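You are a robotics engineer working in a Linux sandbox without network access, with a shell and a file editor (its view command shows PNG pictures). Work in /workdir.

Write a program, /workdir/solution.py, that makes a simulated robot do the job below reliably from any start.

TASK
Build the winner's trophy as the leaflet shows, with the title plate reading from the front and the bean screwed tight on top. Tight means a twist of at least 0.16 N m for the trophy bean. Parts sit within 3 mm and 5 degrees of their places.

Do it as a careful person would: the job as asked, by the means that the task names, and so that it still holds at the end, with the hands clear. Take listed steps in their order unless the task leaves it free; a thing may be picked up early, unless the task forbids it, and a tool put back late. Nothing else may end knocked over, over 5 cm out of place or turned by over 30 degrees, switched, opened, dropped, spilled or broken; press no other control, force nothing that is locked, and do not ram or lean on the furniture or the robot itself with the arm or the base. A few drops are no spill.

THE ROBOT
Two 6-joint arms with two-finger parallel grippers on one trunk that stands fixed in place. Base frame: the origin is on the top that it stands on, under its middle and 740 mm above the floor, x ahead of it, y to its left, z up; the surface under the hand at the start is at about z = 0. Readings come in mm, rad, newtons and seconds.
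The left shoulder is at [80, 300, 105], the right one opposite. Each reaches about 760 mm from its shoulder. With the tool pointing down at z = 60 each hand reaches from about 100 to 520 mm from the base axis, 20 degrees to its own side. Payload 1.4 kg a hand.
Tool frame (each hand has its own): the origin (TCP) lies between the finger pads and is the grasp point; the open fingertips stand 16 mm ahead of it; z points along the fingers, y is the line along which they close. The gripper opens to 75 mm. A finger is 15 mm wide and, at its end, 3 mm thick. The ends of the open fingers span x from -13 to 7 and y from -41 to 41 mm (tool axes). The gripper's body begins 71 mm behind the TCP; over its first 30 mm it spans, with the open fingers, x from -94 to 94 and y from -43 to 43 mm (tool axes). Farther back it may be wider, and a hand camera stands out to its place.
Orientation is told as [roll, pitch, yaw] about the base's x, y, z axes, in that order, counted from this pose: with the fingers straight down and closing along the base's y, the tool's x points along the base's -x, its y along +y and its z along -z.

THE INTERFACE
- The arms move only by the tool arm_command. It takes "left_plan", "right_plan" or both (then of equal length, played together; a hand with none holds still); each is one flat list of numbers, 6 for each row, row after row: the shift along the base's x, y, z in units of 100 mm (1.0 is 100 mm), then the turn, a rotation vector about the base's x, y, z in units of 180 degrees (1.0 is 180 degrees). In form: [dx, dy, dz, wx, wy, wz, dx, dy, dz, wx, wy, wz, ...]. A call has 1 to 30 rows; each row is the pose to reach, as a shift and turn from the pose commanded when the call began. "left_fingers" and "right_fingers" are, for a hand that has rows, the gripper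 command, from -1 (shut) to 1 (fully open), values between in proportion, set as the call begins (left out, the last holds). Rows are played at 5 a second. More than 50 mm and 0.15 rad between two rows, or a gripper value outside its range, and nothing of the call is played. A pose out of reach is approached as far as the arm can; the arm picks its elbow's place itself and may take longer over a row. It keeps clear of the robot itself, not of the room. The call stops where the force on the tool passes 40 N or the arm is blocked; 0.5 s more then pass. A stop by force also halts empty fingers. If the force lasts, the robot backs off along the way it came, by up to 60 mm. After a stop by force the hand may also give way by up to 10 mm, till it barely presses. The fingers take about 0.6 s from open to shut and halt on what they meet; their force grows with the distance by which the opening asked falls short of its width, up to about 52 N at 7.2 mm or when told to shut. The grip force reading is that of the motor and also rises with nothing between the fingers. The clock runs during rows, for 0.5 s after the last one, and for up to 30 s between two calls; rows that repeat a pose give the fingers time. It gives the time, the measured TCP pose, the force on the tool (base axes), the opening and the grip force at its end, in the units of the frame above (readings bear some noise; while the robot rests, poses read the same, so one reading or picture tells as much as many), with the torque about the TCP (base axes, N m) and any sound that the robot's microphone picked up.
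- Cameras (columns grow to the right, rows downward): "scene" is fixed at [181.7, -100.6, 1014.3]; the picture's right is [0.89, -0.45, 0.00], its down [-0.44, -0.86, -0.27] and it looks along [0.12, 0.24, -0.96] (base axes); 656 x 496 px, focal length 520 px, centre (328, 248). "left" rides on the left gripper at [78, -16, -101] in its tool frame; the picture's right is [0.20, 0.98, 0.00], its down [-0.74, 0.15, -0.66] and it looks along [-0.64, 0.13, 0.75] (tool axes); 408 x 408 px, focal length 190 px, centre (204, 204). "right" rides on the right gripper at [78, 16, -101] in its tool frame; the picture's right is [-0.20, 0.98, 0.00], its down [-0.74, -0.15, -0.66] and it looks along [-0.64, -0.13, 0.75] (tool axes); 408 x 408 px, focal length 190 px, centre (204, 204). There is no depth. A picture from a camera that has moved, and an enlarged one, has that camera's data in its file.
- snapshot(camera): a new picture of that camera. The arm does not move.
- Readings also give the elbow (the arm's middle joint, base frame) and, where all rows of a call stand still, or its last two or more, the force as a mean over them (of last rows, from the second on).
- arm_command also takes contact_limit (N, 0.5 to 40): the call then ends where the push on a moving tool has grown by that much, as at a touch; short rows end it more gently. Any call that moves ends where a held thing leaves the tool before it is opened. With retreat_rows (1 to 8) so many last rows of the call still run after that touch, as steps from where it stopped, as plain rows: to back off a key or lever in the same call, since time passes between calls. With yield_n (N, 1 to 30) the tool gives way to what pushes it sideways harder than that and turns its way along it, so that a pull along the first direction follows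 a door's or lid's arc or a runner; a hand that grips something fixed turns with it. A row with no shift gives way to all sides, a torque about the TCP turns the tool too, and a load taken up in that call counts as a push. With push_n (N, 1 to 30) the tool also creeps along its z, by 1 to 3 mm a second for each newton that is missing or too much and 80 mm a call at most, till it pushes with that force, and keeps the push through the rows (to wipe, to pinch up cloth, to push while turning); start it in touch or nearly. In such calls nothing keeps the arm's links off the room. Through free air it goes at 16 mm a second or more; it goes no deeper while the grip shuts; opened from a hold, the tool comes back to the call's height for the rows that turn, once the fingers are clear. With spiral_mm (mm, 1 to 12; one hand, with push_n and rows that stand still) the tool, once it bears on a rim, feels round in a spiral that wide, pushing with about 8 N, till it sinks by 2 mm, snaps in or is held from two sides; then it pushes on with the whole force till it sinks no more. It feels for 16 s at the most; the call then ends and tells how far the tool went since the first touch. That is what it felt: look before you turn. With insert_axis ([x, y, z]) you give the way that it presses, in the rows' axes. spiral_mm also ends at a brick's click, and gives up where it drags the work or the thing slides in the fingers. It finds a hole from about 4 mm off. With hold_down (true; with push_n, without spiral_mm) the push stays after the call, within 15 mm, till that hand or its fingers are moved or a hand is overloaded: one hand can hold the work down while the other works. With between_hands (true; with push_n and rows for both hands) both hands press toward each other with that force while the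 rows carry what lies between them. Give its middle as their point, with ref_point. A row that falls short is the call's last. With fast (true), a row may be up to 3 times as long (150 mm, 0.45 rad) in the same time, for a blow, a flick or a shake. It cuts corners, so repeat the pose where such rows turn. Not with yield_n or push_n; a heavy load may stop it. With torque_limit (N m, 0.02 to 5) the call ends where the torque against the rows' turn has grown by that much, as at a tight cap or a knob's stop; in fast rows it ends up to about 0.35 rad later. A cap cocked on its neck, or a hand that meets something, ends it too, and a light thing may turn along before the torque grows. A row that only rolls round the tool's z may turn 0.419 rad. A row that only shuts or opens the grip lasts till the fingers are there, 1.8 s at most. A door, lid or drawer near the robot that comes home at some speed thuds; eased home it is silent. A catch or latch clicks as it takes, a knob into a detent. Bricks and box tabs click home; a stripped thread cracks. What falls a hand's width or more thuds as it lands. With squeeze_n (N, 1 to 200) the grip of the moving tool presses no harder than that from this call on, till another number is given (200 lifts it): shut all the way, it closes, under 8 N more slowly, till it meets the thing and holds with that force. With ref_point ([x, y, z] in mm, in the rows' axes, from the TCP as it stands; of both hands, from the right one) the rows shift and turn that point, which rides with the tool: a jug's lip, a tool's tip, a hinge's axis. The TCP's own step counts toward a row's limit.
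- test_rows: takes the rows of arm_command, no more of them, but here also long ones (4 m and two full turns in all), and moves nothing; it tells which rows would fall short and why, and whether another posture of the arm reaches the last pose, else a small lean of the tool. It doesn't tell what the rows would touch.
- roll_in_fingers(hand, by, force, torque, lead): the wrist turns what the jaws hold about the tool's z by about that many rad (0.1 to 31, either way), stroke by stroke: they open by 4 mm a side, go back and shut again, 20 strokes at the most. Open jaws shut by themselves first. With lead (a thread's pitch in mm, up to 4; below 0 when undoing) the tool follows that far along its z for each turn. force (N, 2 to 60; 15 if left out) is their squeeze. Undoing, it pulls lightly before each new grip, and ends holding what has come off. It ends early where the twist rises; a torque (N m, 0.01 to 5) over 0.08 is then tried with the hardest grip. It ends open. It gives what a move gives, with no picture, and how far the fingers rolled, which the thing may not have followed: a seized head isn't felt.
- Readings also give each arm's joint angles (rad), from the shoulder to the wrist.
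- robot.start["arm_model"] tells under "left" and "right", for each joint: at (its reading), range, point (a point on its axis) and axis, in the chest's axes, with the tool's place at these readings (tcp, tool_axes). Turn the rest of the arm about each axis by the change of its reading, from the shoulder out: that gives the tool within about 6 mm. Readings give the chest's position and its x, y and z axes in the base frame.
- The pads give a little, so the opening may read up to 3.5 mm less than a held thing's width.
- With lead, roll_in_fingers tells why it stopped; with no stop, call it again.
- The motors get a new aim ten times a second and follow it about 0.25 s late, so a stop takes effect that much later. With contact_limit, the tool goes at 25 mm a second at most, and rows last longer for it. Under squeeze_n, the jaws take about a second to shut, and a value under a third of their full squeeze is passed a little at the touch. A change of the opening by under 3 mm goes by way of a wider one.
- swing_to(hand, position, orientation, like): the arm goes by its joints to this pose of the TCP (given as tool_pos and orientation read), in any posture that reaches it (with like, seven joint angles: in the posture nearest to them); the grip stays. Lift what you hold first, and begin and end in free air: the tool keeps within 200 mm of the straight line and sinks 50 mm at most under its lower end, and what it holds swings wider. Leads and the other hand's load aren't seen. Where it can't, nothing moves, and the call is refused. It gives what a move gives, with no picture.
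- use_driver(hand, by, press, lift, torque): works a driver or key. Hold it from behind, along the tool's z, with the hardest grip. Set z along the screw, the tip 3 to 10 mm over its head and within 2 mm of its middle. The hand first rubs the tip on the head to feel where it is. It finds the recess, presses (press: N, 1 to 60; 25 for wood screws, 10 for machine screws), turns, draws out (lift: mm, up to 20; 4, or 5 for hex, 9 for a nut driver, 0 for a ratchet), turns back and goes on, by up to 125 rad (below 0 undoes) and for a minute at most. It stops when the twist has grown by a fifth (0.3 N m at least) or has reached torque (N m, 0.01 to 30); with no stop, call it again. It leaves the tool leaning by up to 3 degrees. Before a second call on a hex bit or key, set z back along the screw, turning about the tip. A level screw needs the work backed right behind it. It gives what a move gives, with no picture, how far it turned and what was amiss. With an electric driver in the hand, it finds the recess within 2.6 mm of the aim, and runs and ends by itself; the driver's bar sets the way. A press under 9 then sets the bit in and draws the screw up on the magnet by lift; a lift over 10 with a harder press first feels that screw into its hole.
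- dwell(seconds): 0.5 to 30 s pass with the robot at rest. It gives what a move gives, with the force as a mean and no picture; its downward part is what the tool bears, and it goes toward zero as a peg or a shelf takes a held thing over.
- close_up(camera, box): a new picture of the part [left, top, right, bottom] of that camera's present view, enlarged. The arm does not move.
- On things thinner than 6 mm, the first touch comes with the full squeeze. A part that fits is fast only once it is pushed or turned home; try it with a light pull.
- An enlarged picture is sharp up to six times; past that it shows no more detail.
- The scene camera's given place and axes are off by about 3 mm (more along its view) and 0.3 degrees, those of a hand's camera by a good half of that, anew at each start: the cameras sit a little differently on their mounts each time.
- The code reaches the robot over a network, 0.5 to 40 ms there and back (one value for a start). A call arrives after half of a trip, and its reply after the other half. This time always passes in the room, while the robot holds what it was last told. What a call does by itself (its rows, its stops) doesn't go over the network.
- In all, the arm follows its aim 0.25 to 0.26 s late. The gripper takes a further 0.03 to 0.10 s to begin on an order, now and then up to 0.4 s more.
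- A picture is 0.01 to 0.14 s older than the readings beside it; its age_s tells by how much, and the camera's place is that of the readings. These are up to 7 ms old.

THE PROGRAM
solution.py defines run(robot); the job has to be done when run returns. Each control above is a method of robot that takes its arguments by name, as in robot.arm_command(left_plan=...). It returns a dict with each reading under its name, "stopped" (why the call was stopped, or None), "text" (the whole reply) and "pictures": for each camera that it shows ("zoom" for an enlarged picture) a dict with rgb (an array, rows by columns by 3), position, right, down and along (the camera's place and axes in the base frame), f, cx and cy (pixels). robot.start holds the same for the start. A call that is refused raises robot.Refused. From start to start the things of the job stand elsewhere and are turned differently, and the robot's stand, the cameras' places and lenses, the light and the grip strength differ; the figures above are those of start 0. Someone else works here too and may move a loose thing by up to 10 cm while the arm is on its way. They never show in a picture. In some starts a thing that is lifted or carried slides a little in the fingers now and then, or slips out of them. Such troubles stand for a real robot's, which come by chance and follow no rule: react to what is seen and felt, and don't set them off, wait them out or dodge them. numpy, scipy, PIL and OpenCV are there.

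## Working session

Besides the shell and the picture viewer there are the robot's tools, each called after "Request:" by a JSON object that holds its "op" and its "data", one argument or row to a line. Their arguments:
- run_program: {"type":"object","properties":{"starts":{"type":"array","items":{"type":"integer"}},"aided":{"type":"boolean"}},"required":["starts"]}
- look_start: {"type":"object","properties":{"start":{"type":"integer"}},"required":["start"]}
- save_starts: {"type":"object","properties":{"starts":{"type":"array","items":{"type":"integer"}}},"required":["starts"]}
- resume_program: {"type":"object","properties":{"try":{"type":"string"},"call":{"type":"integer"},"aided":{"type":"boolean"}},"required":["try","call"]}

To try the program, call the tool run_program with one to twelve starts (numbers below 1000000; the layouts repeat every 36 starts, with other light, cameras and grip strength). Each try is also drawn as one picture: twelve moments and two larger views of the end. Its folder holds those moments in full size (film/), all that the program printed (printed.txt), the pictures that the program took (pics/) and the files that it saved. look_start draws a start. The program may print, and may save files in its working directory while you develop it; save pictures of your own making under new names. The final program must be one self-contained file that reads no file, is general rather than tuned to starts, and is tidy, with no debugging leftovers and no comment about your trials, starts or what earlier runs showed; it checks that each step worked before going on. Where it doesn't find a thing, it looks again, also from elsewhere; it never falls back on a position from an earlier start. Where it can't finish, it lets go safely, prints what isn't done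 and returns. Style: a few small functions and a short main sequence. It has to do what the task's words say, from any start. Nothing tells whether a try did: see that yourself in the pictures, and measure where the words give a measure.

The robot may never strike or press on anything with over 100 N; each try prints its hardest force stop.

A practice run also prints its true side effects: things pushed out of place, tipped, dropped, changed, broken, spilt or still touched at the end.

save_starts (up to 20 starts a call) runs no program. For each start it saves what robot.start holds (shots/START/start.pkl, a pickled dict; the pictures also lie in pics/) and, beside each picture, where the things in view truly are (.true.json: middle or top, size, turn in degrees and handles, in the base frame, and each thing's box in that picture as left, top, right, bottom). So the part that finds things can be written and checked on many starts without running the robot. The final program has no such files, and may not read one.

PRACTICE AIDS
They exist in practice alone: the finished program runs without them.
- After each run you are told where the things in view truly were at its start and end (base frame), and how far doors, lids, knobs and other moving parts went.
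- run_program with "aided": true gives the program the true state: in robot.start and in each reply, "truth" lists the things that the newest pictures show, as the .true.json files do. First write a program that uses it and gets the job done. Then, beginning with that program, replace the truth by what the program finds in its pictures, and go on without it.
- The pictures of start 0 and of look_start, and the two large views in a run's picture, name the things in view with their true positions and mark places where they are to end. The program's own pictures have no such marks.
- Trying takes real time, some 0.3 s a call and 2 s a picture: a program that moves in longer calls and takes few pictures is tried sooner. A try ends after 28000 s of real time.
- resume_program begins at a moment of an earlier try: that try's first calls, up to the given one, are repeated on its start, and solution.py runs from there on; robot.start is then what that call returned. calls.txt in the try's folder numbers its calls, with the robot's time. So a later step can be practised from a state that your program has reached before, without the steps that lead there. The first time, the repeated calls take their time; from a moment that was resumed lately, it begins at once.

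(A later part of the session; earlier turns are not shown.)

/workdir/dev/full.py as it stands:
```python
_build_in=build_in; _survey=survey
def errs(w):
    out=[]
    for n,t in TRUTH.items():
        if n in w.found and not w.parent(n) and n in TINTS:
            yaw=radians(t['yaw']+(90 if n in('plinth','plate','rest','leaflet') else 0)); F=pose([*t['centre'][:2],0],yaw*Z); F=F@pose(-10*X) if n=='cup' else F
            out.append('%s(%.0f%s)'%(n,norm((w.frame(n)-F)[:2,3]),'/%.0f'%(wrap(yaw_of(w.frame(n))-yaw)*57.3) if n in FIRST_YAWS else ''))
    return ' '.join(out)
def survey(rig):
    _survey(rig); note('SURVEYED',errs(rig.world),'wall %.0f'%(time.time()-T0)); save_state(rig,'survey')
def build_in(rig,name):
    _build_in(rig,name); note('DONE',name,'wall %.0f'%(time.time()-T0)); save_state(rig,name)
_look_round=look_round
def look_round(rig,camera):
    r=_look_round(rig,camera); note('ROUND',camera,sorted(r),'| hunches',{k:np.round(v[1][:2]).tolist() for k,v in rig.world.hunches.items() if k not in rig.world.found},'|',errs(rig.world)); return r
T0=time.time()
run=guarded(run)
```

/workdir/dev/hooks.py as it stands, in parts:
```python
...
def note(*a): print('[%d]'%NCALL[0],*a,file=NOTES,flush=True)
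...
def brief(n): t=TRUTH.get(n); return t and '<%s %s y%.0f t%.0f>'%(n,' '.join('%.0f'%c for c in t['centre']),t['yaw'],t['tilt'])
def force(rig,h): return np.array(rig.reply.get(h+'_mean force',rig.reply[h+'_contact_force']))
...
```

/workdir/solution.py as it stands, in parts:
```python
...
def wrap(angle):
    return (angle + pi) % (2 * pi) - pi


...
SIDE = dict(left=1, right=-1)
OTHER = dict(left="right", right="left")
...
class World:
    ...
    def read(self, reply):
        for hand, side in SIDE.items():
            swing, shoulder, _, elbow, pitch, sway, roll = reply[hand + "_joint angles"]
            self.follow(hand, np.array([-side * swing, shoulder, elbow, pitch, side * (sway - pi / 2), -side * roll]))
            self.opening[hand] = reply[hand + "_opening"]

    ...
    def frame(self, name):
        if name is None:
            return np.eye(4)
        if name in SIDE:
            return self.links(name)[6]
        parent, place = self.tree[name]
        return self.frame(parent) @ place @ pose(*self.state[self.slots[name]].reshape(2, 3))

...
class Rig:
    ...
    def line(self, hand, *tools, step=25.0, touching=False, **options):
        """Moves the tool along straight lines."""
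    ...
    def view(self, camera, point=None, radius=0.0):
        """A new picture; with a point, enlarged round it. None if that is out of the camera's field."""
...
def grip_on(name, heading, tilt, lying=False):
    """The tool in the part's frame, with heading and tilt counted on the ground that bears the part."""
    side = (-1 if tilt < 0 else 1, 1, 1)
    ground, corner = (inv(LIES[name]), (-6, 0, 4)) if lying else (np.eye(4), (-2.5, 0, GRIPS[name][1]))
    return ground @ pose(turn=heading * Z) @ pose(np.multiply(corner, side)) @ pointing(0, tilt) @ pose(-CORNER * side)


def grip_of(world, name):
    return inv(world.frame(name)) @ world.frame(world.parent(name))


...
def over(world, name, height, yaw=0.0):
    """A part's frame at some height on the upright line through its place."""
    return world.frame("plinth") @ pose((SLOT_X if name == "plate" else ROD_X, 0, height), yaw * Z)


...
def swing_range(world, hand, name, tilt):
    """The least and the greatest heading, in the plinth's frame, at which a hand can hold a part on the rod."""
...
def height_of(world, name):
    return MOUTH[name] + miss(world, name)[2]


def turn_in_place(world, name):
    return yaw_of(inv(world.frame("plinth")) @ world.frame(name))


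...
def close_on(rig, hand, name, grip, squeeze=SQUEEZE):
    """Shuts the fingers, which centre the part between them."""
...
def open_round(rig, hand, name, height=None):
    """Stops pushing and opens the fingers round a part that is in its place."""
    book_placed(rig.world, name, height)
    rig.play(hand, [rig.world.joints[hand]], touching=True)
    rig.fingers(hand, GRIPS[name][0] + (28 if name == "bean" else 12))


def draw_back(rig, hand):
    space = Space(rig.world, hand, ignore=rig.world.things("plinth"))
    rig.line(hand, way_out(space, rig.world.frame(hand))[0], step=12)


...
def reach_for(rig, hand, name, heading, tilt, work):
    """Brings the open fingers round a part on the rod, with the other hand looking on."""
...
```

View /workdir/runs/046_start212/film.png

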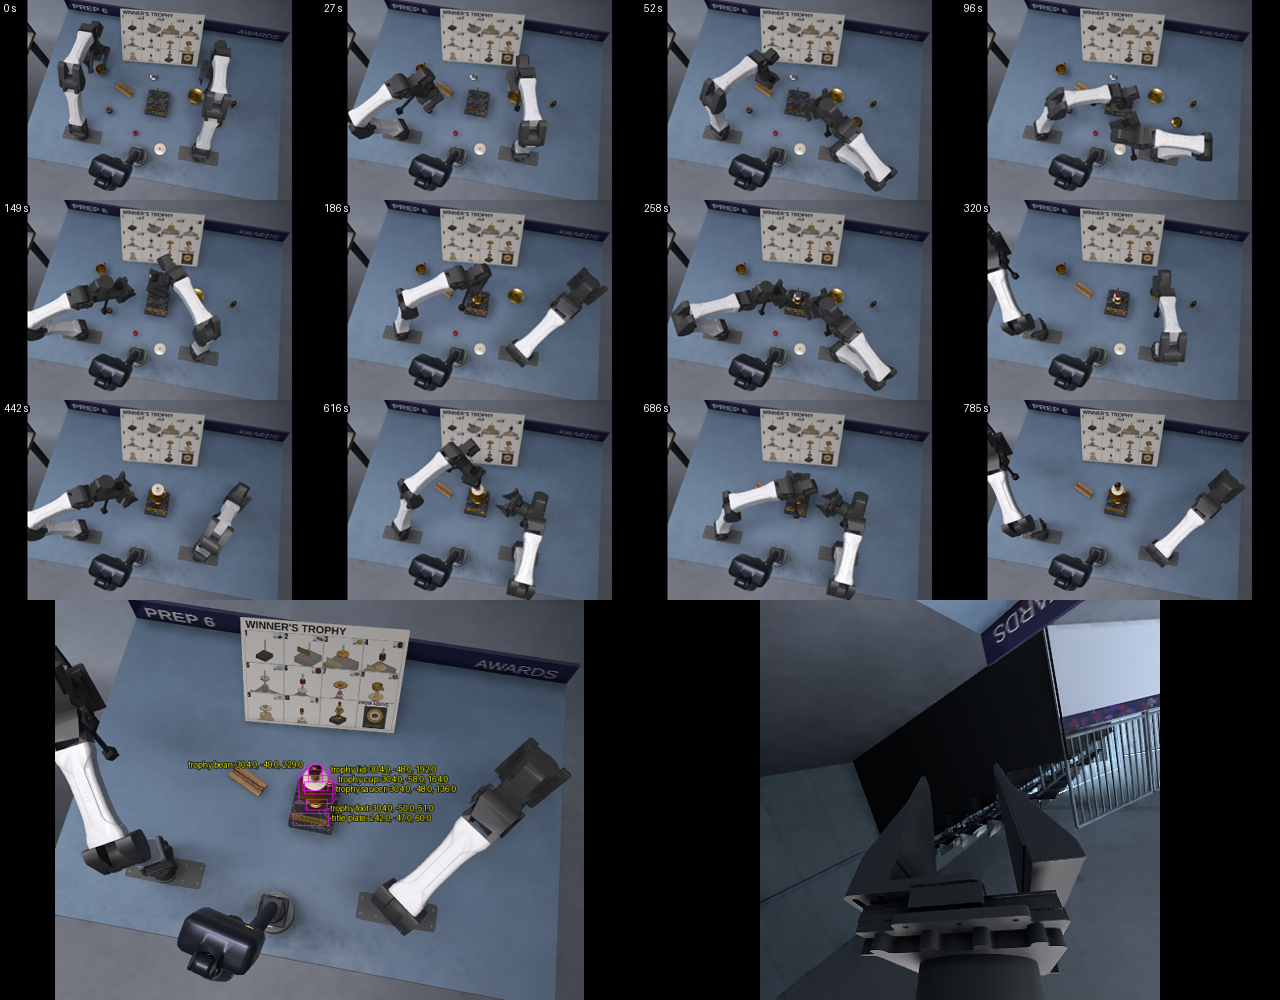

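```bash
cd /workdir; ls runs/046_start212; ls runs/046_start212/film; cat dev/mont.py | head -20
```

```text
calls.txt
film
film.png
pics
printed.txt
solution.py
00_0s.png
01_27s.png
02_52s.png
03_96s.png
04_149s.png
05_186s.png
06_258s.png
07_320s.png
08_442s.png
09_616s.png
10_686s.png
11_785s.png
import cv2,numpy as np
def mont(ims,cols,name,size=None,gamma=0.8):
    ims=[cv2.resize(i,size,interpolation=cv2.INTER_AREA) if size else i for i in ims]
    H=max(i.shape[0] for i in ims);W=max(i.shape[1] for i in ims)
    rows=(len(ims)+cols-1)//cols; out=np.zeros((rows*H,cols*W,3),np.uint8)
    for k,i in enumerate(ims): out[k//cols*H:k//cols*H+i.shape[0],k%cols*W:k%cols*W+i.shape[1]]=i
    cv2.imwrite(name,(255*(out[...,::-1]/255.)**gamma).astype(np.uint8))
```

```bash
cd /workdir && export OMP_NUM_THREADS=1 && cat > dev/probe.py <<'E'
_build_in2=build_in
def probe(rig):
    world, tilt = rig.world, radians(45)
    note('FINAL',*[brief(n) for n in ('plinth','plate','cup','lid','bean')])
    hand = max(SIDE, key=lambda hand: np.ptp(swing_range(world, hand, "bean", tilt)))
    low, high = swing_range(world, hand, "bean", tilt); mid=(low+high)/2
    reach_for(rig, hand, "bean", mid, tilt, np.linspace(low, high, 5))
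    close_on(rig, hand, "bean", grip_on("bean", mid - turn_in_place(world, "bean"), tilt), 200)
    height, yaw, grip = height_of(world, 'bean'), turn_in_place(world, 'bean'), grip_of(world, 'bean')
    first=None
    for k in range(0,16):
        rig.line(hand, over(world,'bean',height,yaw-0.025*k)@grip, touching=True)
        m=np.array(rig.reply[hand+'_moment']); f=force(rig,hand); arm=(world.frame(hand)-over(world,'bean',0))[:3,3]/1000
        rig.view(OTHER[hand]); b,p=TRUTH['bean']['yaw'],TRUTH['plinth']['yaw']; first=first or (b,p)
        note('PROBE',k,'Mz %.2f'%(m[2]+np.cross(arm,f)[2]),'bean',round(np.degrees(wrap(radians(b-first[0])))),'plinth',p-first[1],'open',world.opening[hand])
        if abs(wrap(radians(b-first[0])))>radians(3.5): break
    open_round(rig, hand, 'bean'); draw_back(rig, hand)
def build_in(rig,name):
    _build_in2(rig,name)
    if name=='bean':
        try: probe(rig)
        except Trouble as t: note('probe trouble',t)
E
cat dev/build.sh; dev/build.sh dev/hooks.py dev/probe.py dev/full.py; tail -5 solution.py; python -c "import ast;ast.parse(open('solution.py').read())"
```

```text
#!/bin/bash
# usage: build.sh [extra dev files]; writes lib.py (sources only) and solution.py
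cd /workdir; cat src/[a-z]_*.py > dev/lib.py; cat dev/lib.py "$@" > solution.py
_look_round=look_round
def look_round(rig,camera):
    r=_look_round(rig,camera); note('ROUND',camera,sorted(r),'| hunches',{k:np.round(v[1][:2]).tolist() for k,v in rig.world.hunches.items() if k not in rig.world.found},'|',errs(rig.world)); return r
T0=time.time()
run=guarded(run)
```

Request:
{"op": "run_program", "data": {
  "starts": [217,218,219,220,221,222,223,224,225,226,227,228],
  "aided": true
}}

```text
start 217: the program ran to its end; ended at 914 s after 563 calls; force stops 0; side effects: none; picture: runs/047_start217/film.png
truly, at the start (base frame, mm): title plate middle [346.0, 14.0, 26.0], turned -66.0 degrees; trophy foot middle [263.0, -282.0, 9.0], turned -22.0 degrees; trophy column middle [482.0, 4.0, 17.0], turned 86.0 degrees; trophy collar middle [305.0, -622.0, 6.0], turned 0.0 degrees; trophy stem middle [405.0, 162.0, 10.0], turned 134.0 degrees; trophy saucer middle [178.0, 20.0, 10.0], turned -12.0 degrees; trophy cup middle [131.0, 160.0, 19.0], turned -6.0 degrees; trophy lid middle [417.0, -221.0, 9.0], turned 16.0 degrees; trophy plinth middle [290.0, -150.0, 105.0], turned -90.0 degrees; leaflet middle [653.0, -179.0, 133.0], turned -86.0 degrees; plate rest middle [346.0, 14.0, 9.0], turned -66.0 degrees
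truly, at the end (base frame, mm): title plate middle [240.0, -150.0, 60.0], turned -90.0 degrees; trophy foot middle [302.0, -150.0, 51.0], turned -83.0 degrees; trophy column middle [301.0, -150.0, 77.0], turned 87.0 degrees; trophy collar middle [303.0, -150.0, 100.0], turned 79.0 degrees; trophy stem middle [302.0, -149.0, 116.0], turned 104.0 degrees; trophy saucer middle [303.0, -150.0, 136.0], turned -51.0 degrees; trophy cup middle [302.0, -159.0, 165.0], turned -89.0 degrees; trophy lid middle [302.0, -149.0, 192.0], turned -10.0 degrees; trophy bean middle [302.0, -150.0, 230.0], turned 143.0 degrees
Trouble with the bean: the right arm was stopped: stopped in row 3 (right hand): the held thing left the tool; the commanded pose is now the measured one
The trophy is built and the bean is tight.

start 218: the program ran to its end; ended at 964 s after 583 calls; force stops 0; side effects: none; picture: runs/047_start218/film.png
truly, at the start (base frame, mm): title plate middle [425.0, 269.0, 26.0], turned -95.0 degrees; trophy foot middle [156.0, -133.0, 9.0], turned 62.0 degrees; trophy column middle [218.0, 164.0, 17.0], turned 35.0 degrees; trophy collar middle [457.0, 157.0, 6.0], turned -154.0 degrees; trophy stem middle [330.0, 168.0, 10.0], turned 133.0 degrees; trophy saucer middle [107.0, 98.0, 10.0], turned 39.0 degrees; trophy cup middle [307.0, 484.0, 19.0], turned -152.0 degrees; trophy lid middle [279.0, -274.0, 9.0], turned 108.0 degrees; trophy bean middle [302.0, -202.0, 29.0], turned -110.0 degrees; plate rest middle [425.0, 269.0, 9.0], turned -95.0 degrees; trophy plinth middle [290.0, 50.0, 105.0], turned -90.0 degrees; leaflet middle [621.0, -38.0, 133.0], turned -89.0 degrees
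truly, at the end (base frame, mm): title plate middle [240.0, 50.0, 60.0], turned -90.0 degrees; trophy foot middle [303.0, 50.0, 51.0], turned 132.0 degrees; trophy saucer middle [302.0, 49.0, 136.0], turned 26.0 degrees; trophy cup middle [302.0, 40.0, 164.0], turned -91.0 degrees; trophy lid middle [303.0, 50.0, 192.0], turned 108.0 degrees; trophy bean middle [302.0, 50.0, 229.0], turned 175.0 degrees; plate rest middle [424.0, 269.0, 9.0], turned -95.0 degrees
The trophy is built and the bean is tight.

start 219: the program ran to its end; ended at 1009 s after 610 calls; force stops 0; side effects: none; picture: runs/047_start219/film.png
truly, at the start (base frame, mm): title plate middle [308.0, 39.0, 26.0], turned -123.0 degrees; trophy foot middle [378.0, -636.0, 9.0], turned -132.0 degrees; trophy column middle [391.0, -12.0, 17.0], turned 107.0 degrees; trophy collar middle [408.0, -465.0, 6.0], turned 53.0 degrees; trophy stem middle [440.0, 225.0, 10.0], turned 95.0 degrees; trophy saucer middle [128.0, -173.0, 10.0], turned -106.0 degrees; trophy cup middle [125.0, 58.0, 19.0], turned 123.0 degrees; trophy lid middle [268.0, -334.0, 9.0], turned -112.0 degrees; trophy bean middle [479.0, -324.0, 29.0], turned 44.0 degrees; trophy plinth middle [290.0, -150.0, 105.0], turned -90.0 degrees; plate rest middle [308.0, 39.0, 9.0], turned -123.0 degrees; leaflet middle [643.0, -96.0, 133.0], turned -90.0 degrees
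truly, at the end (base frame, mm): title plate middle [240.0, -150.0, 60.0], turned -90.0 degrees; trophy foot middle [303.0, -150.0, 51.0], turned -82.0 degrees; trophy column middle [303.0, -149.0, 77.0], turned 125.0 degrees; trophy collar middle [303.0, -150.0, 100.0], turned 107.0 degrees; trophy stem middle [303.0, -149.0, 116.0], turned 103.0 degrees; trophy saucer middle [303.0, -149.0, 136.0], turned 132.0 degrees; trophy cup middle [303.0, -160.0, 164.0], turned -89.0 degrees; trophy lid middle [303.0, -150.0, 192.0], turned -117.0 degrees; trophy bean middle [302.0, -150.0, 229.0], turned -73.0 degrees
The trophy is built and the bean is tight.

start 220: the program ran to its end; ended at 777 s after 472 calls; force stops 0; side effects: none; picture: runs/047_start220/film.png
truly, at the start (base frame, mm): title plate middle [368.0, 276.0, 26.0], turned -95.0 degrees; trophy foot middle [474.0, -68.0, 9.0], turned 172.0 degrees; trophy column middle [300.0, 223.0, 17.0], turned -68.0 degrees; trophy collar middle [379.0, -88.0, 6.0], turned 57.0 degrees; trophy stem middle [421.0, 87.0, 10.0], turned 166.0 degrees; trophy saucer middle [354.0, -346.0, 10.0], turned -143.0 degrees; trophy cup middle [502.0, 201.0, 19.0], turned -106.0 degrees; trophy lid middle [260.0, -143.0, 9.0], turned -75.0 degrees; trophy bean middle [409.0, -247.0, 29.0], turned -104.0 degrees; plate rest middle [368.0, 276.0, 9.0], turned -95.0 degrees; trophy plinth middle [290.0, 50.0, 105.0], turned -90.0 degrees; leaflet middle [663.0, -30.0, 133.0], turned -88.0 degrees
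truly, at the end (base frame, mm): title plate middle [240.0, 49.0, 60.0], turned -90.0 degrees; trophy foot middle [303.0, 50.0, 51.0], turned -119.0 degrees; trophy collar middle [303.0, 50.0, 100.0], turned 73.0 degrees; trophy stem middle [303.0, 50.0, 116.0], turned -153.0 degrees; trophy saucer middle [301.0, 51.0, 136.0], turned -80.0 degrees; trophy cup middle [303.0, 39.0, 165.0], turned -88.0 degrees; trophy lid middle [303.0, 50.0, 192.0], turned -58.0 degrees; trophy bean middle [302.0, 50.0, 230.0], turned -149.0 degrees; plate rest middle [367.0, 276.0, 9.0], turned -95.0 degrees
The trophy is built and the bean is tight.

start 221: the program ran to its end; ended at 851 s after 518 calls; force stops 0; side effects: none; picture: runs/047_start221/film.png
truly, at the start (base frame, mm): title plate middle [322.0, 89.0, 26.0], turned -70.0 degrees; trophy foot middle [370.0, -290.0, 9.0], turned -131.0 degrees; trophy column middle [149.0, -64.0, 17.0], turned 135.0 degrees; trophy collar middle [182.0, -221.0, 6.0], turned -27.0 degrees; trophy stem middle [381.0, 219.0, 10.0], turned -61.0 degrees; trophy saucer middle [204.0, -496.0, 10.0], turned -27.0 degrees; trophy cup middle [219.0, 245.0, 19.0], turned 21.0 degrees; trophy lid middle [354.0, -174.0, 9.0], turned -134.0 degrees; trophy bean middle [450.0, -201.0, 29.0], turned 11.0 degrees; plate rest middle [322.0, 89.0, 9.0], turned -70.0 degrees; trophy plinth middle [290.0, -50.0, 105.0], turned -90.0 degrees; leaflet middle [611.0, -3.0, 133.0], turned -92.0 degrees
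truly, at the end (base frame, mm): title plate middle [240.0, -50.0, 60.0], turned -90.0 degrees; trophy foot middle [302.0, -51.0, 51.0], turned -44.0 degrees; trophy collar middle [302.0, -49.0, 100.0], turned -90.0 degrees; trophy stem middle [302.0, -50.0, 116.0], turned -126.0 degrees; trophy saucer middle [302.0, -49.0, 136.0], turned 89.0 degrees; trophy cup middle [303.0, -61.0, 165.0], turned -89.0 degrees; trophy lid middle [303.0, -50.0, 192.0], turned -111.0 degrees; trophy bean middle [302.0, -50.0, 230.0], turned 34.0 degrees
Trouble with the saucer: the right arm was stopped: stopped in row 4 (right hand): the held thing left the tool; the commanded pose is now the measured one
Trouble with the cup: the cup is not where it was
Trouble with the bean: the bean is not where it was
The trophy is built and the bean is tight.

start 222: the program ran to its end; ended at 1050 s after 610 calls; force stops 0; side effects: none; picture: runs/047_start222/film.png
truly, at the start (base frame, mm): title plate middle [389.0, 438.0, 26.0], turned -118.0 degrees; trophy foot middle [32.0, 136.0, 9.0], turned 69.0 degrees; trophy column middle [59.0, 589.0, 17.0], turned 73.0 degrees; trophy collar middle [223.0, 95.0, 6.0], turned -67.0 degrees; trophy stem middle [441.0, 318.0, 10.0], turned -38.0 degrees; trophy saucer middle [428.0, 95.0, 10.0], turned 110.0 degrees; trophy cup middle [438.0, 599.0, 19.0], turned -137.0 degrees; trophy lid middle [242.0, -264.0, 9.0], turned 167.0 degrees; trophy bean middle [348.0, -52.0, 29.0], turned 92.0 degrees; trophy plinth middle [291.0, 250.0, 105.0], turned -89.0 degrees; plate rest middle [389.0, 438.0, 9.0], turned -118.0 degrees; leaflet middle [668.0, 174.0, 133.0], turned -92.0 degrees
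truly, at the end (base frame, mm): title plate middle [241.0, 249.0, 60.0], turned -89.0 degrees; trophy foot middle [302.0, 250.0, 51.0], turned 48.0 degrees; trophy collar middle [304.0, 249.0, 100.0], turned 3.0 degrees; trophy stem middle [303.0, 249.0, 116.0], turned 1.0 degrees; trophy saucer middle [303.0, 249.0, 136.0], turned 127.0 degrees; trophy cup middle [303.0, 240.0, 165.0], turned -89.0 degrees; trophy lid middle [302.0, 250.0, 192.0], turned -131.0 degrees; trophy bean middle [303.0, 250.0, 230.0], turned 158.0 degrees; plate rest middle [389.0, 438.0, 9.0], turned -118.0 degrees; trophy plinth middle [291.0, 250.0, 105.0], turned -89.0 degrees
Trouble with the foot: the left arm was stopped: left hand out of reach, approached as far as the arm can
Trouble with the foot: the left arm was stopped: stopped in row 9 (left hand): the held thing left the tool; the commanded pose is now the measured one
The trophy is built and the bean is tight.

start 223: the program ran to its end; ended at 837 s after 503 calls; force stops 0; side effects: none; picture: runs/047_start223/film.png
truly, at the start (base frame, mm): title plate middle [377.0, 216.0, 26.0], turned -114.0 degrees; trophy foot middle [176.0, -218.0, 9.0], turned 23.0 degrees; trophy column middle [127.0, -123.0, 17.0], turned 46.0 degrees; trophy collar middle [438.0, -124.0, 6.0], turned -103.0 degrees; trophy stem middle [227.0, 171.0, 10.0], turned -156.0 degrees; trophy saucer middle [142.0, -15.0, 10.0], turned -56.0 degrees; trophy cup middle [430.0, 41.0, 19.0], turned -57.0 degrees; trophy lid middle [157.0, -496.0, 9.0], turned -1.0 degrees; trophy bean middle [333.0, -289.0, 29.0], turned 165.0 degrees; plate rest middle [377.0, 216.0, 9.0], turned -114.0 degrees; trophy plinth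 middle [290.0, 0.0, 105.0], turned -90.0 degrees; leaflet middle [635.0, 0.0, 133.0], turned -90.0 degrees
truly, at the end (base frame, mm): title plate middle [240.0, 0.0, 60.0], turned -90.0 degrees; trophy foot middle [301.0, 0.0, 51.0], turned 129.0 degrees; trophy column middle [303.0, 0.0, 77.0], turned 108.0 degrees; trophy collar middle [303.0, 0.0, 100.0], turned -83.0 degrees; trophy stem middle [303.0, -1.0, 116.0], turned 146.0 degrees; trophy saucer middle [303.0, 0.0, 136.0], turned -81.0 degrees; trophy cup middle [303.0, -10.0, 165.0], turned -90.0 degrees; trophy lid middle [303.0, 0.0, 192.0], turned 158.0 degrees; trophy bean middle [302.0, 0.0, 230.0], turned -124.0 degrees; plate rest middle [374.0, 217.0, 9.0], turned -114.0 degrees
Trouble with the foot: the left arm was stopped: stopped in row 3 (left hand): the held thing left the tool; the commanded pose is now the measured one
The trophy is built and the bean is tight.

start 224: the program ran to its end; ended at 910 s after 539 calls; force stops 0; side effects: none; picture: runs/047_start224/film.png
truly, at the start (base frame, mm): title plate middle [342.0, 164.0, 26.0], turned -79.0 degrees; trophy foot middle [432.0, -289.0, 9.0], turned -105.0 degrees; trophy column middle [358.0, 337.0, 17.0], turned -176.0 degrees; trophy collar middle [407.0, -9.0, 6.0], turned -25.0 degrees; trophy stem middle [135.0, 89.0, 10.0], turned -26.0 degrees; trophy saucer middle [444.0, -124.0, 10.0], turned 40.0 degrees; trophy cup middle [465.0, 271.0, 19.0], turned 72.0 degrees; trophy lid middle [214.0, -210.0, 9.0], turned 4.0 degrees; trophy bean middle [247.0, -400.0, 29.0], turned -154.0 degrees; plate rest middle [342.0, 164.0, 9.0], turned -79.0 degrees; trophy plinth middle [290.0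, -50.0, 105.0], turned -90.0 degrees; leaflet middle [643.0, -57.0, 133.0], turned -96.0 degrees
truly, at the end (base frame, mm): title plate middle [241.0, -51.0, 60.0], turned -90.0 degrees; trophy foot middle [303.0, -49.0, 51.0], turned -24.0 degrees; trophy column middle [302.0, -49.0, 77.0], turned 124.0 degrees; trophy collar middle [302.0, -49.0, 100.0], turned -106.0 degrees; trophy stem middle [302.0, -51.0, 116.0], turned -57.0 degrees; trophy saucer middle [303.0, -51.0, 136.0], turned 57.0 degrees; trophy cup middle [302.0, -60.0, 164.0], turned -93.0 degrees; trophy lid middle [303.0, -50.0, 192.0], turned 75.0 degrees; trophy bean middle [302.0, -50.0, 229.0], turned 126.0 degrees
Trouble with the foot: the foot is not where it was
The trophy is built and the bean is tight.

start 225: the program ran to its end; ended at 851 s after 494 calls; force stops 0; side effects: none; picture: runs/047_start225/film.png
truly, at the start (base frame, mm): title plate middle [261.0, 313.0, 26.0], turned -94.0 degrees; trophy foot middle [60.0, -145.0, 9.0], turned 178.0 degrees; trophy column middle [369.0, 70.0, 17.0], turned -135.0 degrees; trophy collar middle [348.0, -223.0, 6.0], turned -21.0 degrees; trophy stem middle [403.0, 273.0, 10.0], turned 163.0 degrees; trophy saucer middle [22.0, 117.0, 10.0], turned -148.0 degrees; trophy cup middle [387.0, 368.0, 19.0], turned -124.0 degrees; trophy lid middle [309.0, -377.0, 9.0], turned 89.0 degrees; trophy bean middle [429.0, -203.0, 29.0], turned -174.0 degrees; plate rest middle [261.0, 313.0, 9.0], turned -94.0 degrees; trophy plinth middle [240.0, 100.0, 105.0], turned -90.0 degrees; leaflet middle [594.0, 94.0, 133.0], turned -79.0 degrees
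truly, at the end (base frame, mm): title plate middle [190.0, 100.0, 60.0], turned -90.0 degrees; trophy foot middle [252.0, 101.0, 51.0], turned -158.0 degrees; trophy column middle [253.0, 99.0, 77.0], turned -52.0 degrees; trophy collar middle [251.0, 100.0, 100.0], turned 24.0 degrees; trophy stem middle [253.0, 100.0, 116.0], turned 126.0 degrees; trophy saucer middle [252.0, 100.0, 136.0], turned -151.0 degrees; trophy cup middle [252.0, 89.0, 165.0], turned -89.0 degrees; trophy lid middle [252.0, 101.0, 192.0], turned 170.0 degrees; trophy bean middle [252.0, 100.0, 230.0], turned -104.0 degrees; plate rest middle [261.0, 313.0, 9.0], turned -94.0 degrees
Trouble with the foot: the foot is not where it was
The trophy is built and the bean is tight.

start 226: the program ran to its end; ended at 830 s after 465 calls; force stops 0; side effects: none; picture: runs/047_start226/film.png
truly, at the start (base frame, mm): title plate middle [286.0, 236.0, 26.0], turned -69.0 degrees; trophy foot middle [387.0, -80.0, 9.0], turned 0.0 degrees; trophy column middle [255.0, 359.0, 17.0], turned -72.0 degrees; trophy collar middle [183.0, 108.0, 6.0], turned -8.0 degrees; trophy stem middle [263.0, 107.0, 10.0], turned 34.0 degrees; trophy saucer middle [153.0, -145.0, 10.0], turned 67.0 degrees; trophy cup middle [394.0, 77.0, 19.0], turned -126.0 degrees; trophy lid middle [111.0, -435.0, 9.0], turned 163.0 degrees; trophy bean middle [284.0, -274.0, 29.0], turned -43.0 degrees; plate rest middle [286.0, 236.0, 9.0], turned -69.0 degrees; leaflet middle [617.0, 89.0, 133.0], turned -91.0 degrees; trophy plinth middle [240.0, 0.0, 105.0], turned -90.0 degrees
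truly, at the end (base frame, mm): title plate middle [190.0, 0.0, 60.0], turned -90.0 degrees; trophy foot middle [252.0, 0.0, 51.0], turned 58.0 degrees; trophy collar middle [252.0, 0.0, 100.0], turned 46.0 degrees; trophy stem middle [252.0, 0.0, 116.0], turned 50.0 degrees; trophy saucer middle [252.0, 1.0, 136.0], turned 124.0 degrees; trophy cup middle [252.0, -11.0, 165.0], turned -89.0 degrees; trophy lid middle [251.0, 0.0, 192.0], turned 24.0 degrees; trophy bean middle [252.0, 0.0, 230.0], turned 64.0 degrees; plate rest middle [284.0, 235.0, 9.0], turned -70.0 degrees
The trophy is built and the bean is tight.

start 227: the program ran to its end; ended at 838 s after 488 calls; force stops 0; side effects: none; picture: runs/047_start227/film.png
truly, at the start (base frame, mm): title plate middle [221.0, -8.0, 26.0], turned -121.0 degrees; trophy foot middle [285.0, -512.0, 9.0], turned -106.0 degrees; trophy column middle [333.0, 29.0, 17.0], turned 75.0 degrees; trophy collar middle [451.0, -288.0, 6.0], turned 1.0 degrees; trophy stem middle [135.0, 199.0, 10.0], turned -53.0 degrees; trophy saucer middle [363.0, -234.0, 10.0], turned -176.0 degrees; trophy cup middle [325.0, -53.0, 19.0], turned 176.0 degrees; trophy lid middle [247.0, -380.0, 9.0], turned 170.0 degrees; trophy bean middle [321.0, -333.0, 29.0], turned 29.0 degrees; trophy plinth middle [240.0, -200.0, 105.0], turned -90.0 degrees; leaflet middle [617.0, -278.0, 133.0], turned -92.0 degrees; plate rest middle [221.0, -8.0, 9.0], turned -121.0 degrees
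truly, at the end (base frame, mm): title plate middle [190.0, -200.0, 60.0], turned -90.0 degrees; trophy foot middle [252.0, -199.0, 51.0], turned -65.0 degrees; trophy column middle [252.0, -200.0, 77.0], turned -4.0 degrees; trophy collar middle [252.0, -199.0, 100.0], turned -49.0 degrees; trophy stem middle [252.0, -200.0, 116.0], turned 176.0 degrees; trophy saucer middle [253.0, -200.0, 136.0], turned 111.0 degrees; trophy cup middle [253.0, -210.0, 165.0], turned -90.0 degrees; trophy lid middle [253.0, -200.0, 192.0], turned 160.0 degrees; trophy bean middle [252.0, -200.0, 230.0], turned 21.0 degrees
The trophy is built and the bean is tight.

start 228: the program ran to its end; ended at 837 s after 514 calls; force stops 0; side effects: none; picture: runs/047_start228/film.png
truly, at the start (base frame, mm): title plate middle [286.0, 269.0, 26.0], turned -66.0 degrees; trophy foot middle [310.0, -195.0, 9.0], turned -71.0 degrees; trophy column middle [91.0, 70.0, 17.0], turned 148.0 degrees; trophy collar middle [356.0, -330.0, 6.0], turned 129.0 degrees; trophy stem middle [464.0, 499.0, 10.0], turned 104.0 degrees; trophy saucer middle [449.0, 107.0, 10.0], turned 162.0 degrees; trophy cup middle [225.0, 441.0, 19.0], turned 114.0 degrees; trophy lid middle [509.0, -149.0, 9.0], turned -44.0 degrees; trophy bean middle [222.0, -349.0, 29.0], turned -118.0 degrees; plate rest middle [286.0, 269.0, 9.0], turned -66.0 degrees; trophy plinth middle [290.0, 100.0, 105.0], turned -90.0 degrees; leaflet middle [640.0, 124.0, 133.0], turned -93.0 degrees
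truly, at the end (base frame, mm): title plate middle [240.0, 100.0, 60.0], turned -90.0 degrees; trophy foot middle [301.0, 100.0, 51.0], turned -6.0 degrees; trophy column middle [303.0, 100.0, 77.0], turned -169.0 degrees; trophy saucer middle [301.0, 100.0, 136.0], turned 165.0 degrees; trophy cup middle [303.0, 90.0, 165.0], turned -88.0 degrees; trophy lid middle [303.0, 100.0, 192.0], turned -5.0 degrees; trophy bean middle [302.0, 100.0, 230.0], turned 13.0 degrees; plate rest middle [285.0, 268.0, 9.0], turned -66.0 degrees
Trouble with the column: the column is not where it was
The trophy is built and the bean is tight.
```

```bash
cd /workdir; cp tmp/final_v2.py solution.py; for d in runs/047_start*; do echo -n "${d: -3}: "; grep -h PROBE $d/notes.txt | awk '{printf "%s/%s%s ", $5, $7, ($9!=0?"p"$9:"")}'; echo; grep -h "FINAL" $d/notes.txt | cut -d' ' -f3- ; grep -h "probe trouble" $d/notes.txt; done
```

```text
217: 0.13/0 0.21/-1 0.23/-2 0.23/-3 0.23/-5 
<plinth 290 -150 105 y-90 t0> <plate 240 -150 60 y-90 t0> <cup 302 -159 165 y-89 t0> <lid 302 -149 192 y-10 t0> <bean 302 -150 230 y147 t0>
218: 0.13/0 0.21/0 0.23/-2 0.21/-3 0.24/-5 
<plinth 290 50 105 y-90 t0> <plate 240 50 60 y-90 t0> <cup 303 40 164 y-89 t0> <lid 303 50 192 y110 t0> <bean 302 50 229 y-180 t0>
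219: 0.09/0 0.19/-1 0.27/-2 0.23/-3 0.23/-4 
<plinth 290 -150 105 y-90 t0> <plate 240 -150 60 y-90 t0> <cup 303 -160 164 y-87 t0> <lid 303 -150 192 y-115 t0> <bean 302 -150 229 y-69 t0>
220: 0.09/0 0.26/0 0.35/-1 0.36/-2 0.39/-3 0.40/-4 
<plinth 290 50 105 y-90 t0> <plate 240 49 60 y-90 t0> <cup 303 39 165 y-88 t0> <lid 303 50 192 y-58 t0> <bean 302 50 230 y-145 t0>
221: -0.08/0 0.13/0 0.17/0 0.26/0 0.28/-1 0.30/-2 0.25/-3 0.26/-4 
<plinth 290 -50 105 y-90 t0> <plate 240 -50 60 y-90 t0> <cup 303 -61 165 y-89 t0> <lid 303 -50 192 y-111 t0> <bean 302 -50 230 y38 t0>
222: -0.09/0 0.05/0 0.10/0 0.22/0 0.23/0 0.27/0 0.27/-2 0.29/-3 0.33/-4 
<plinth 291 250 105 y-89 t0> <plate 241 249 60 y-89 t0> <cup 303 240 165 y-89 t0> <lid 302 250 192 y-131 t0> <bean 303 250 230 y162 t0>
223: -0.05/0 0.14/0 0.19/0 0.24/-1 0.21/-2 0.24/-3 0.27/-4 
<plinth 290 0 105 y-90 t0> <plate 240 0 60 y-90 t0> <cup 303 -10 165 y-90 t0> <lid 303 0 192 y158 t0> <bean 302 0 230 y-120 t0>
224: 0.05/0 0.22/-1 0.20/-2 0.21/-3 0.17/-5 
<plinth 290 -50 105 y-90 t0> <plate 241 -51 60 y-90 t0> <cup 302 -60 164 y-92 t0> <lid 303 -50 192 y77 t0> <bean 302 -50 229 y131 t0>
225: -0.16/0 0.48/-1 0.26/-2 0.23/-4 
<plinth 240 100 105 y-90 t0> <plate 190 100 60 y-90 t0> <cup 252 89 165 y-89 t0> <lid 252 101 192 y170 t0> <bean 252 100 230 y-100 t0>
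226: -0.10/0 0.23/0 0.25/-1 0.34/-2 0.30/-3 0.28/-3 0.31/-4 
<plinth 240 0 105 y-90 t0> <plate 190 0 60 y-90 t0> <cup 252 -11 165 y-88 t0> <lid 251 0 192 y24 t0> <bean 252 0 230 y68 t0>
227: -0.17/0 0.22/-1 0.25/-2 0.23/-3 0.27/-5 
<plinth 240 -200 105 y-90 t0> <plate 190 -200 60 y-90 t0> <cup 253 -210 165 y-90 t0> <lid 253 -200 192 y160 t0> <bean 252 -200 230 y26 t0>
228: 0.19/0 0.18/0 0.23/-2 0.23/-3 0.26/-5 
<plinth 290 100 105 y-90 t0> <plate 240 100 60 y-90 t0> <cup 303 90 165 y-87 t0> <lid 303 100 192 y-5 t0> <bean 302 100 230 y18 t0>
```

```bash
cd /workdir && for d in runs/047_start*; do echo "${d: -3}:"; awk '/stroke/{a[n++]=$0} END{for(i=(n>4?n-4:0);i<n;i++)print a[i]}' $d/notes.txt | sed 's/\[[^]]*\] \[[^]]*\] </</; s/<plinth.*//' | cut -c1-120; done; grep -v "   fit" runs/047_start222/notes.txt | awk '/DONE plate/{f=1} f' | cut -c1-200 | head -14
```

```text
217:
[517] stroke False False turned 114 <bean 302 -150 230 y-110 t0> <cup 302 -159 165 y-89 t0> 
[522] stroke False False turned 113 <bean 302 -150 230 y158 t0> <cup 302 -159 165 y-89 t0> 
[527] stroke False True turned 4 <bean 302 -150 230 y149 t0> <cup 302 -159 165 y-89 t0> 
[532] stroke True True turned 1 <bean 302 -150 230 y147 t0> <cup 302 -159 165 y-89 t0> 
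218:
[472] stroke False True turned 25 <bean 302 50 229 y170 t0> <cup 300 41 164 y-105 t0> 
[477] stroke True True turned 0 <bean 302 50 229 y169 t0> <cup 300 41 164 y-105 t0> 
[547] stroke False True turned 12 <bean 302 50 229 y-179 t0> <cup 303 40 164 y-88 t0> 
[552] stroke True True turned 1 <bean 302 50 229 y-180 t0> <cup 303 40 164 y-89 t0> 
219:
[533] stroke False True turned 4 <bean 302 -150 229 y-66 t0> <cup 302 -160 164 y-96 t0> 
[538] stroke True True turned 1 <bean 302 -150 229 y-68 t0> <cup 302 -160 164 y-96 t0> 
[575] stroke False True turned 2 <bean 302 -150 229 y-67 t0> <cup 303 -160 164 y-87 t0> 
[580] stroke True True turned 1 <bean 302 -150 229 y-69 t0> <cup 303 -160 164 y-87 t0> 
220:
[424] stroke False False turned 111 <bean 302 50 230 y-37 t0> <cup 303 39 165 y-88 t0> 
[429] stroke False False turned 111 <bean 302 50 230 y-140 t0> <cup 303 39 165 y-88 t0> 
[434] stroke False True turned 1 <bean 302 50 230 y-144 t0> <cup 303 39 165 y-88 t0> 
[439] stroke True True turned 1 <bean 302 50 230 y-145 t0> <cup 303 39 165 y-88 t0> 
221:
[466] stroke False False turned 107 <bean 302 -50 230 y179 t0> <cup 303 -61 165 y-89 t0> 
[471] stroke False False turned 107 <bean 302 -50 230 y72 t0> <cup 303 -61 165 y-89 t0> 
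[476] stroke False True turned 59 <bean 302 -50 230 y39 t0> <cup 303 -61 165 y-89 t0> 
[481] stroke True True turned 2 <bean 302 -50 230 y38 t0> <cup 303 -61 165 y-89 t0> 
222:
[556] stroke False False turned 102 <bean 303 250 230 y-87 t0> <cup 303 240 165 y-89 t0> 
[561] stroke False False turned 101 <bean 303 250 230 y171 t0> <cup 303 240 165 y-89 t0> 
[566] stroke False True turned 60 <bean 303 250 230 y162 t0> <cup 303 240 165 y-89 t0> 
[571] stroke True True turned 1 <bean 303 250 230 y162 t0> <cup 303 240 165 y-89 t0> 
223:
[453] stroke False False turned 117 <bean 302 0 230 y-23 t0> <cup 303 -10 165 y-90 t0> 
[458] stroke False False turned 116 <bean 302 0 230 y-113 t0> <cup 303 -10 165 y-90 t0> 
[463] stroke False True turned 3 <bean 302 0 230 y-118 t0> <cup 303 -10 165 y-90 t0> 
[468] stroke True True turned 1 <bean 302 0 230 y-120 t0> <cup 303 -10 165 y-90 t0> 
224:
[451] stroke False True turned 2 <bean 302 -50 229 y131 t0> <cup 301 -59 164 y-101 t0> 
[456] stroke True True turned 1 <bean 302 -50 229 y130 t0> <cup 301 -59 164 y-102 t0> 
[503] stroke False True turned 3 <bean 302 -50 229 y133 t0> <cup 303 -60 164 y-91 t0> 
[508] stroke True True turned 1 <bean 302 -50 229 y131 t0> <cup 302 -60 164 y-92 t0> 
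225:
[450] stroke False False turned 111 <bean 252 100 230 y81 t0> <cup 252 89 165 y-89 t0> 
[455] stroke False False turned 111 <bean 252 100 230 y-33 t0> <cup 252 89 165 y-89 t0> 
[460] stroke False True turned 107 <bean 252 100 230 y-95 t0> <cup 252 89 165 y-89 t0> 
[465] stroke True True turned 4 <bean 252 100 230 y-100 t0> <cup 252 89 165 y-89 t0> 
226:
[415] stroke False True turned 51 <bean 252 0 230 y69 t0> <cup 252 -11 165 y-88 t0> 
[420] stroke True False turned 25 <bean 252 0 230 y69 t0> <cup 252 -11 165 y-88 t0> 
[425] stroke False True turned 51 <bean 252 0 230 y69 t0> <cup 252 -11 165 y-88 t0> 
[430] stroke True True turned 25 <bean 252 0 230 y68 t0> <cup 252 -11 165 y-88 t0> 
227:
[443] stroke False True turned 61 <bean 252 -200 230 y29 t0> <cup 253 -210 165 y-90 t0> 
[448] stroke True False turned 24 <bean 252 -200 230 y21 t0> <cup 253 -210 165 y-90 t0> 
[453] stroke False True turned 50 <bean 252 -200 230 y21 t0> <cup 253 -210 165 y-90 t0> 
[458] stroke True True turned 17 <bean 252 -200 230 y26 t0> <cup 253 -210 165 y-90 t0> 
228:
[468] stroke False False turned 110 <bean 302 100 230 y114 t0> <cup 303 90 165 y-87 t0> 
[473] stroke False False turned 110 <bean 302 100 230 y23 t0> <cup 303 90 165 y-87 t0> 
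[478] stroke False True turned 2 <bean 302 100 230 y20 t0> <cup 303 90 165 y-87 t0> 
[483] stroke True True turned 1 <bean 302 100 230 y18 t0> <cup 303 90 165 y-87 t0> 
[86] DONE plate wall 272
[87] SAVED plate 112.4
[90] refused foot left 35.00257814874628
[92] !! every row is in reach 
[99] !! left hand out of reach, approached as far as the arm can row 2 (row 2: the arm would meet the robot's body; short by 3.0 mm and 0.0 rad)
[99] TROUBLE foot the left arm was stopped: left hand out of reach, approached as far as the arm can <foot 32 136 9 y69 t0>
[105] refused foot left 35.00257814874628
[106] refused foot left 35.00257814874628
[108] refused foot left 28.002062518997032
[109] refused foot left 28.002062518997032
[111] refused foot left 28.002062518997032
[112] refused foot left 28.002062518997032
[114] refused foot left 35.00257814874628
[115] refused foot left 35.00257814874628
```

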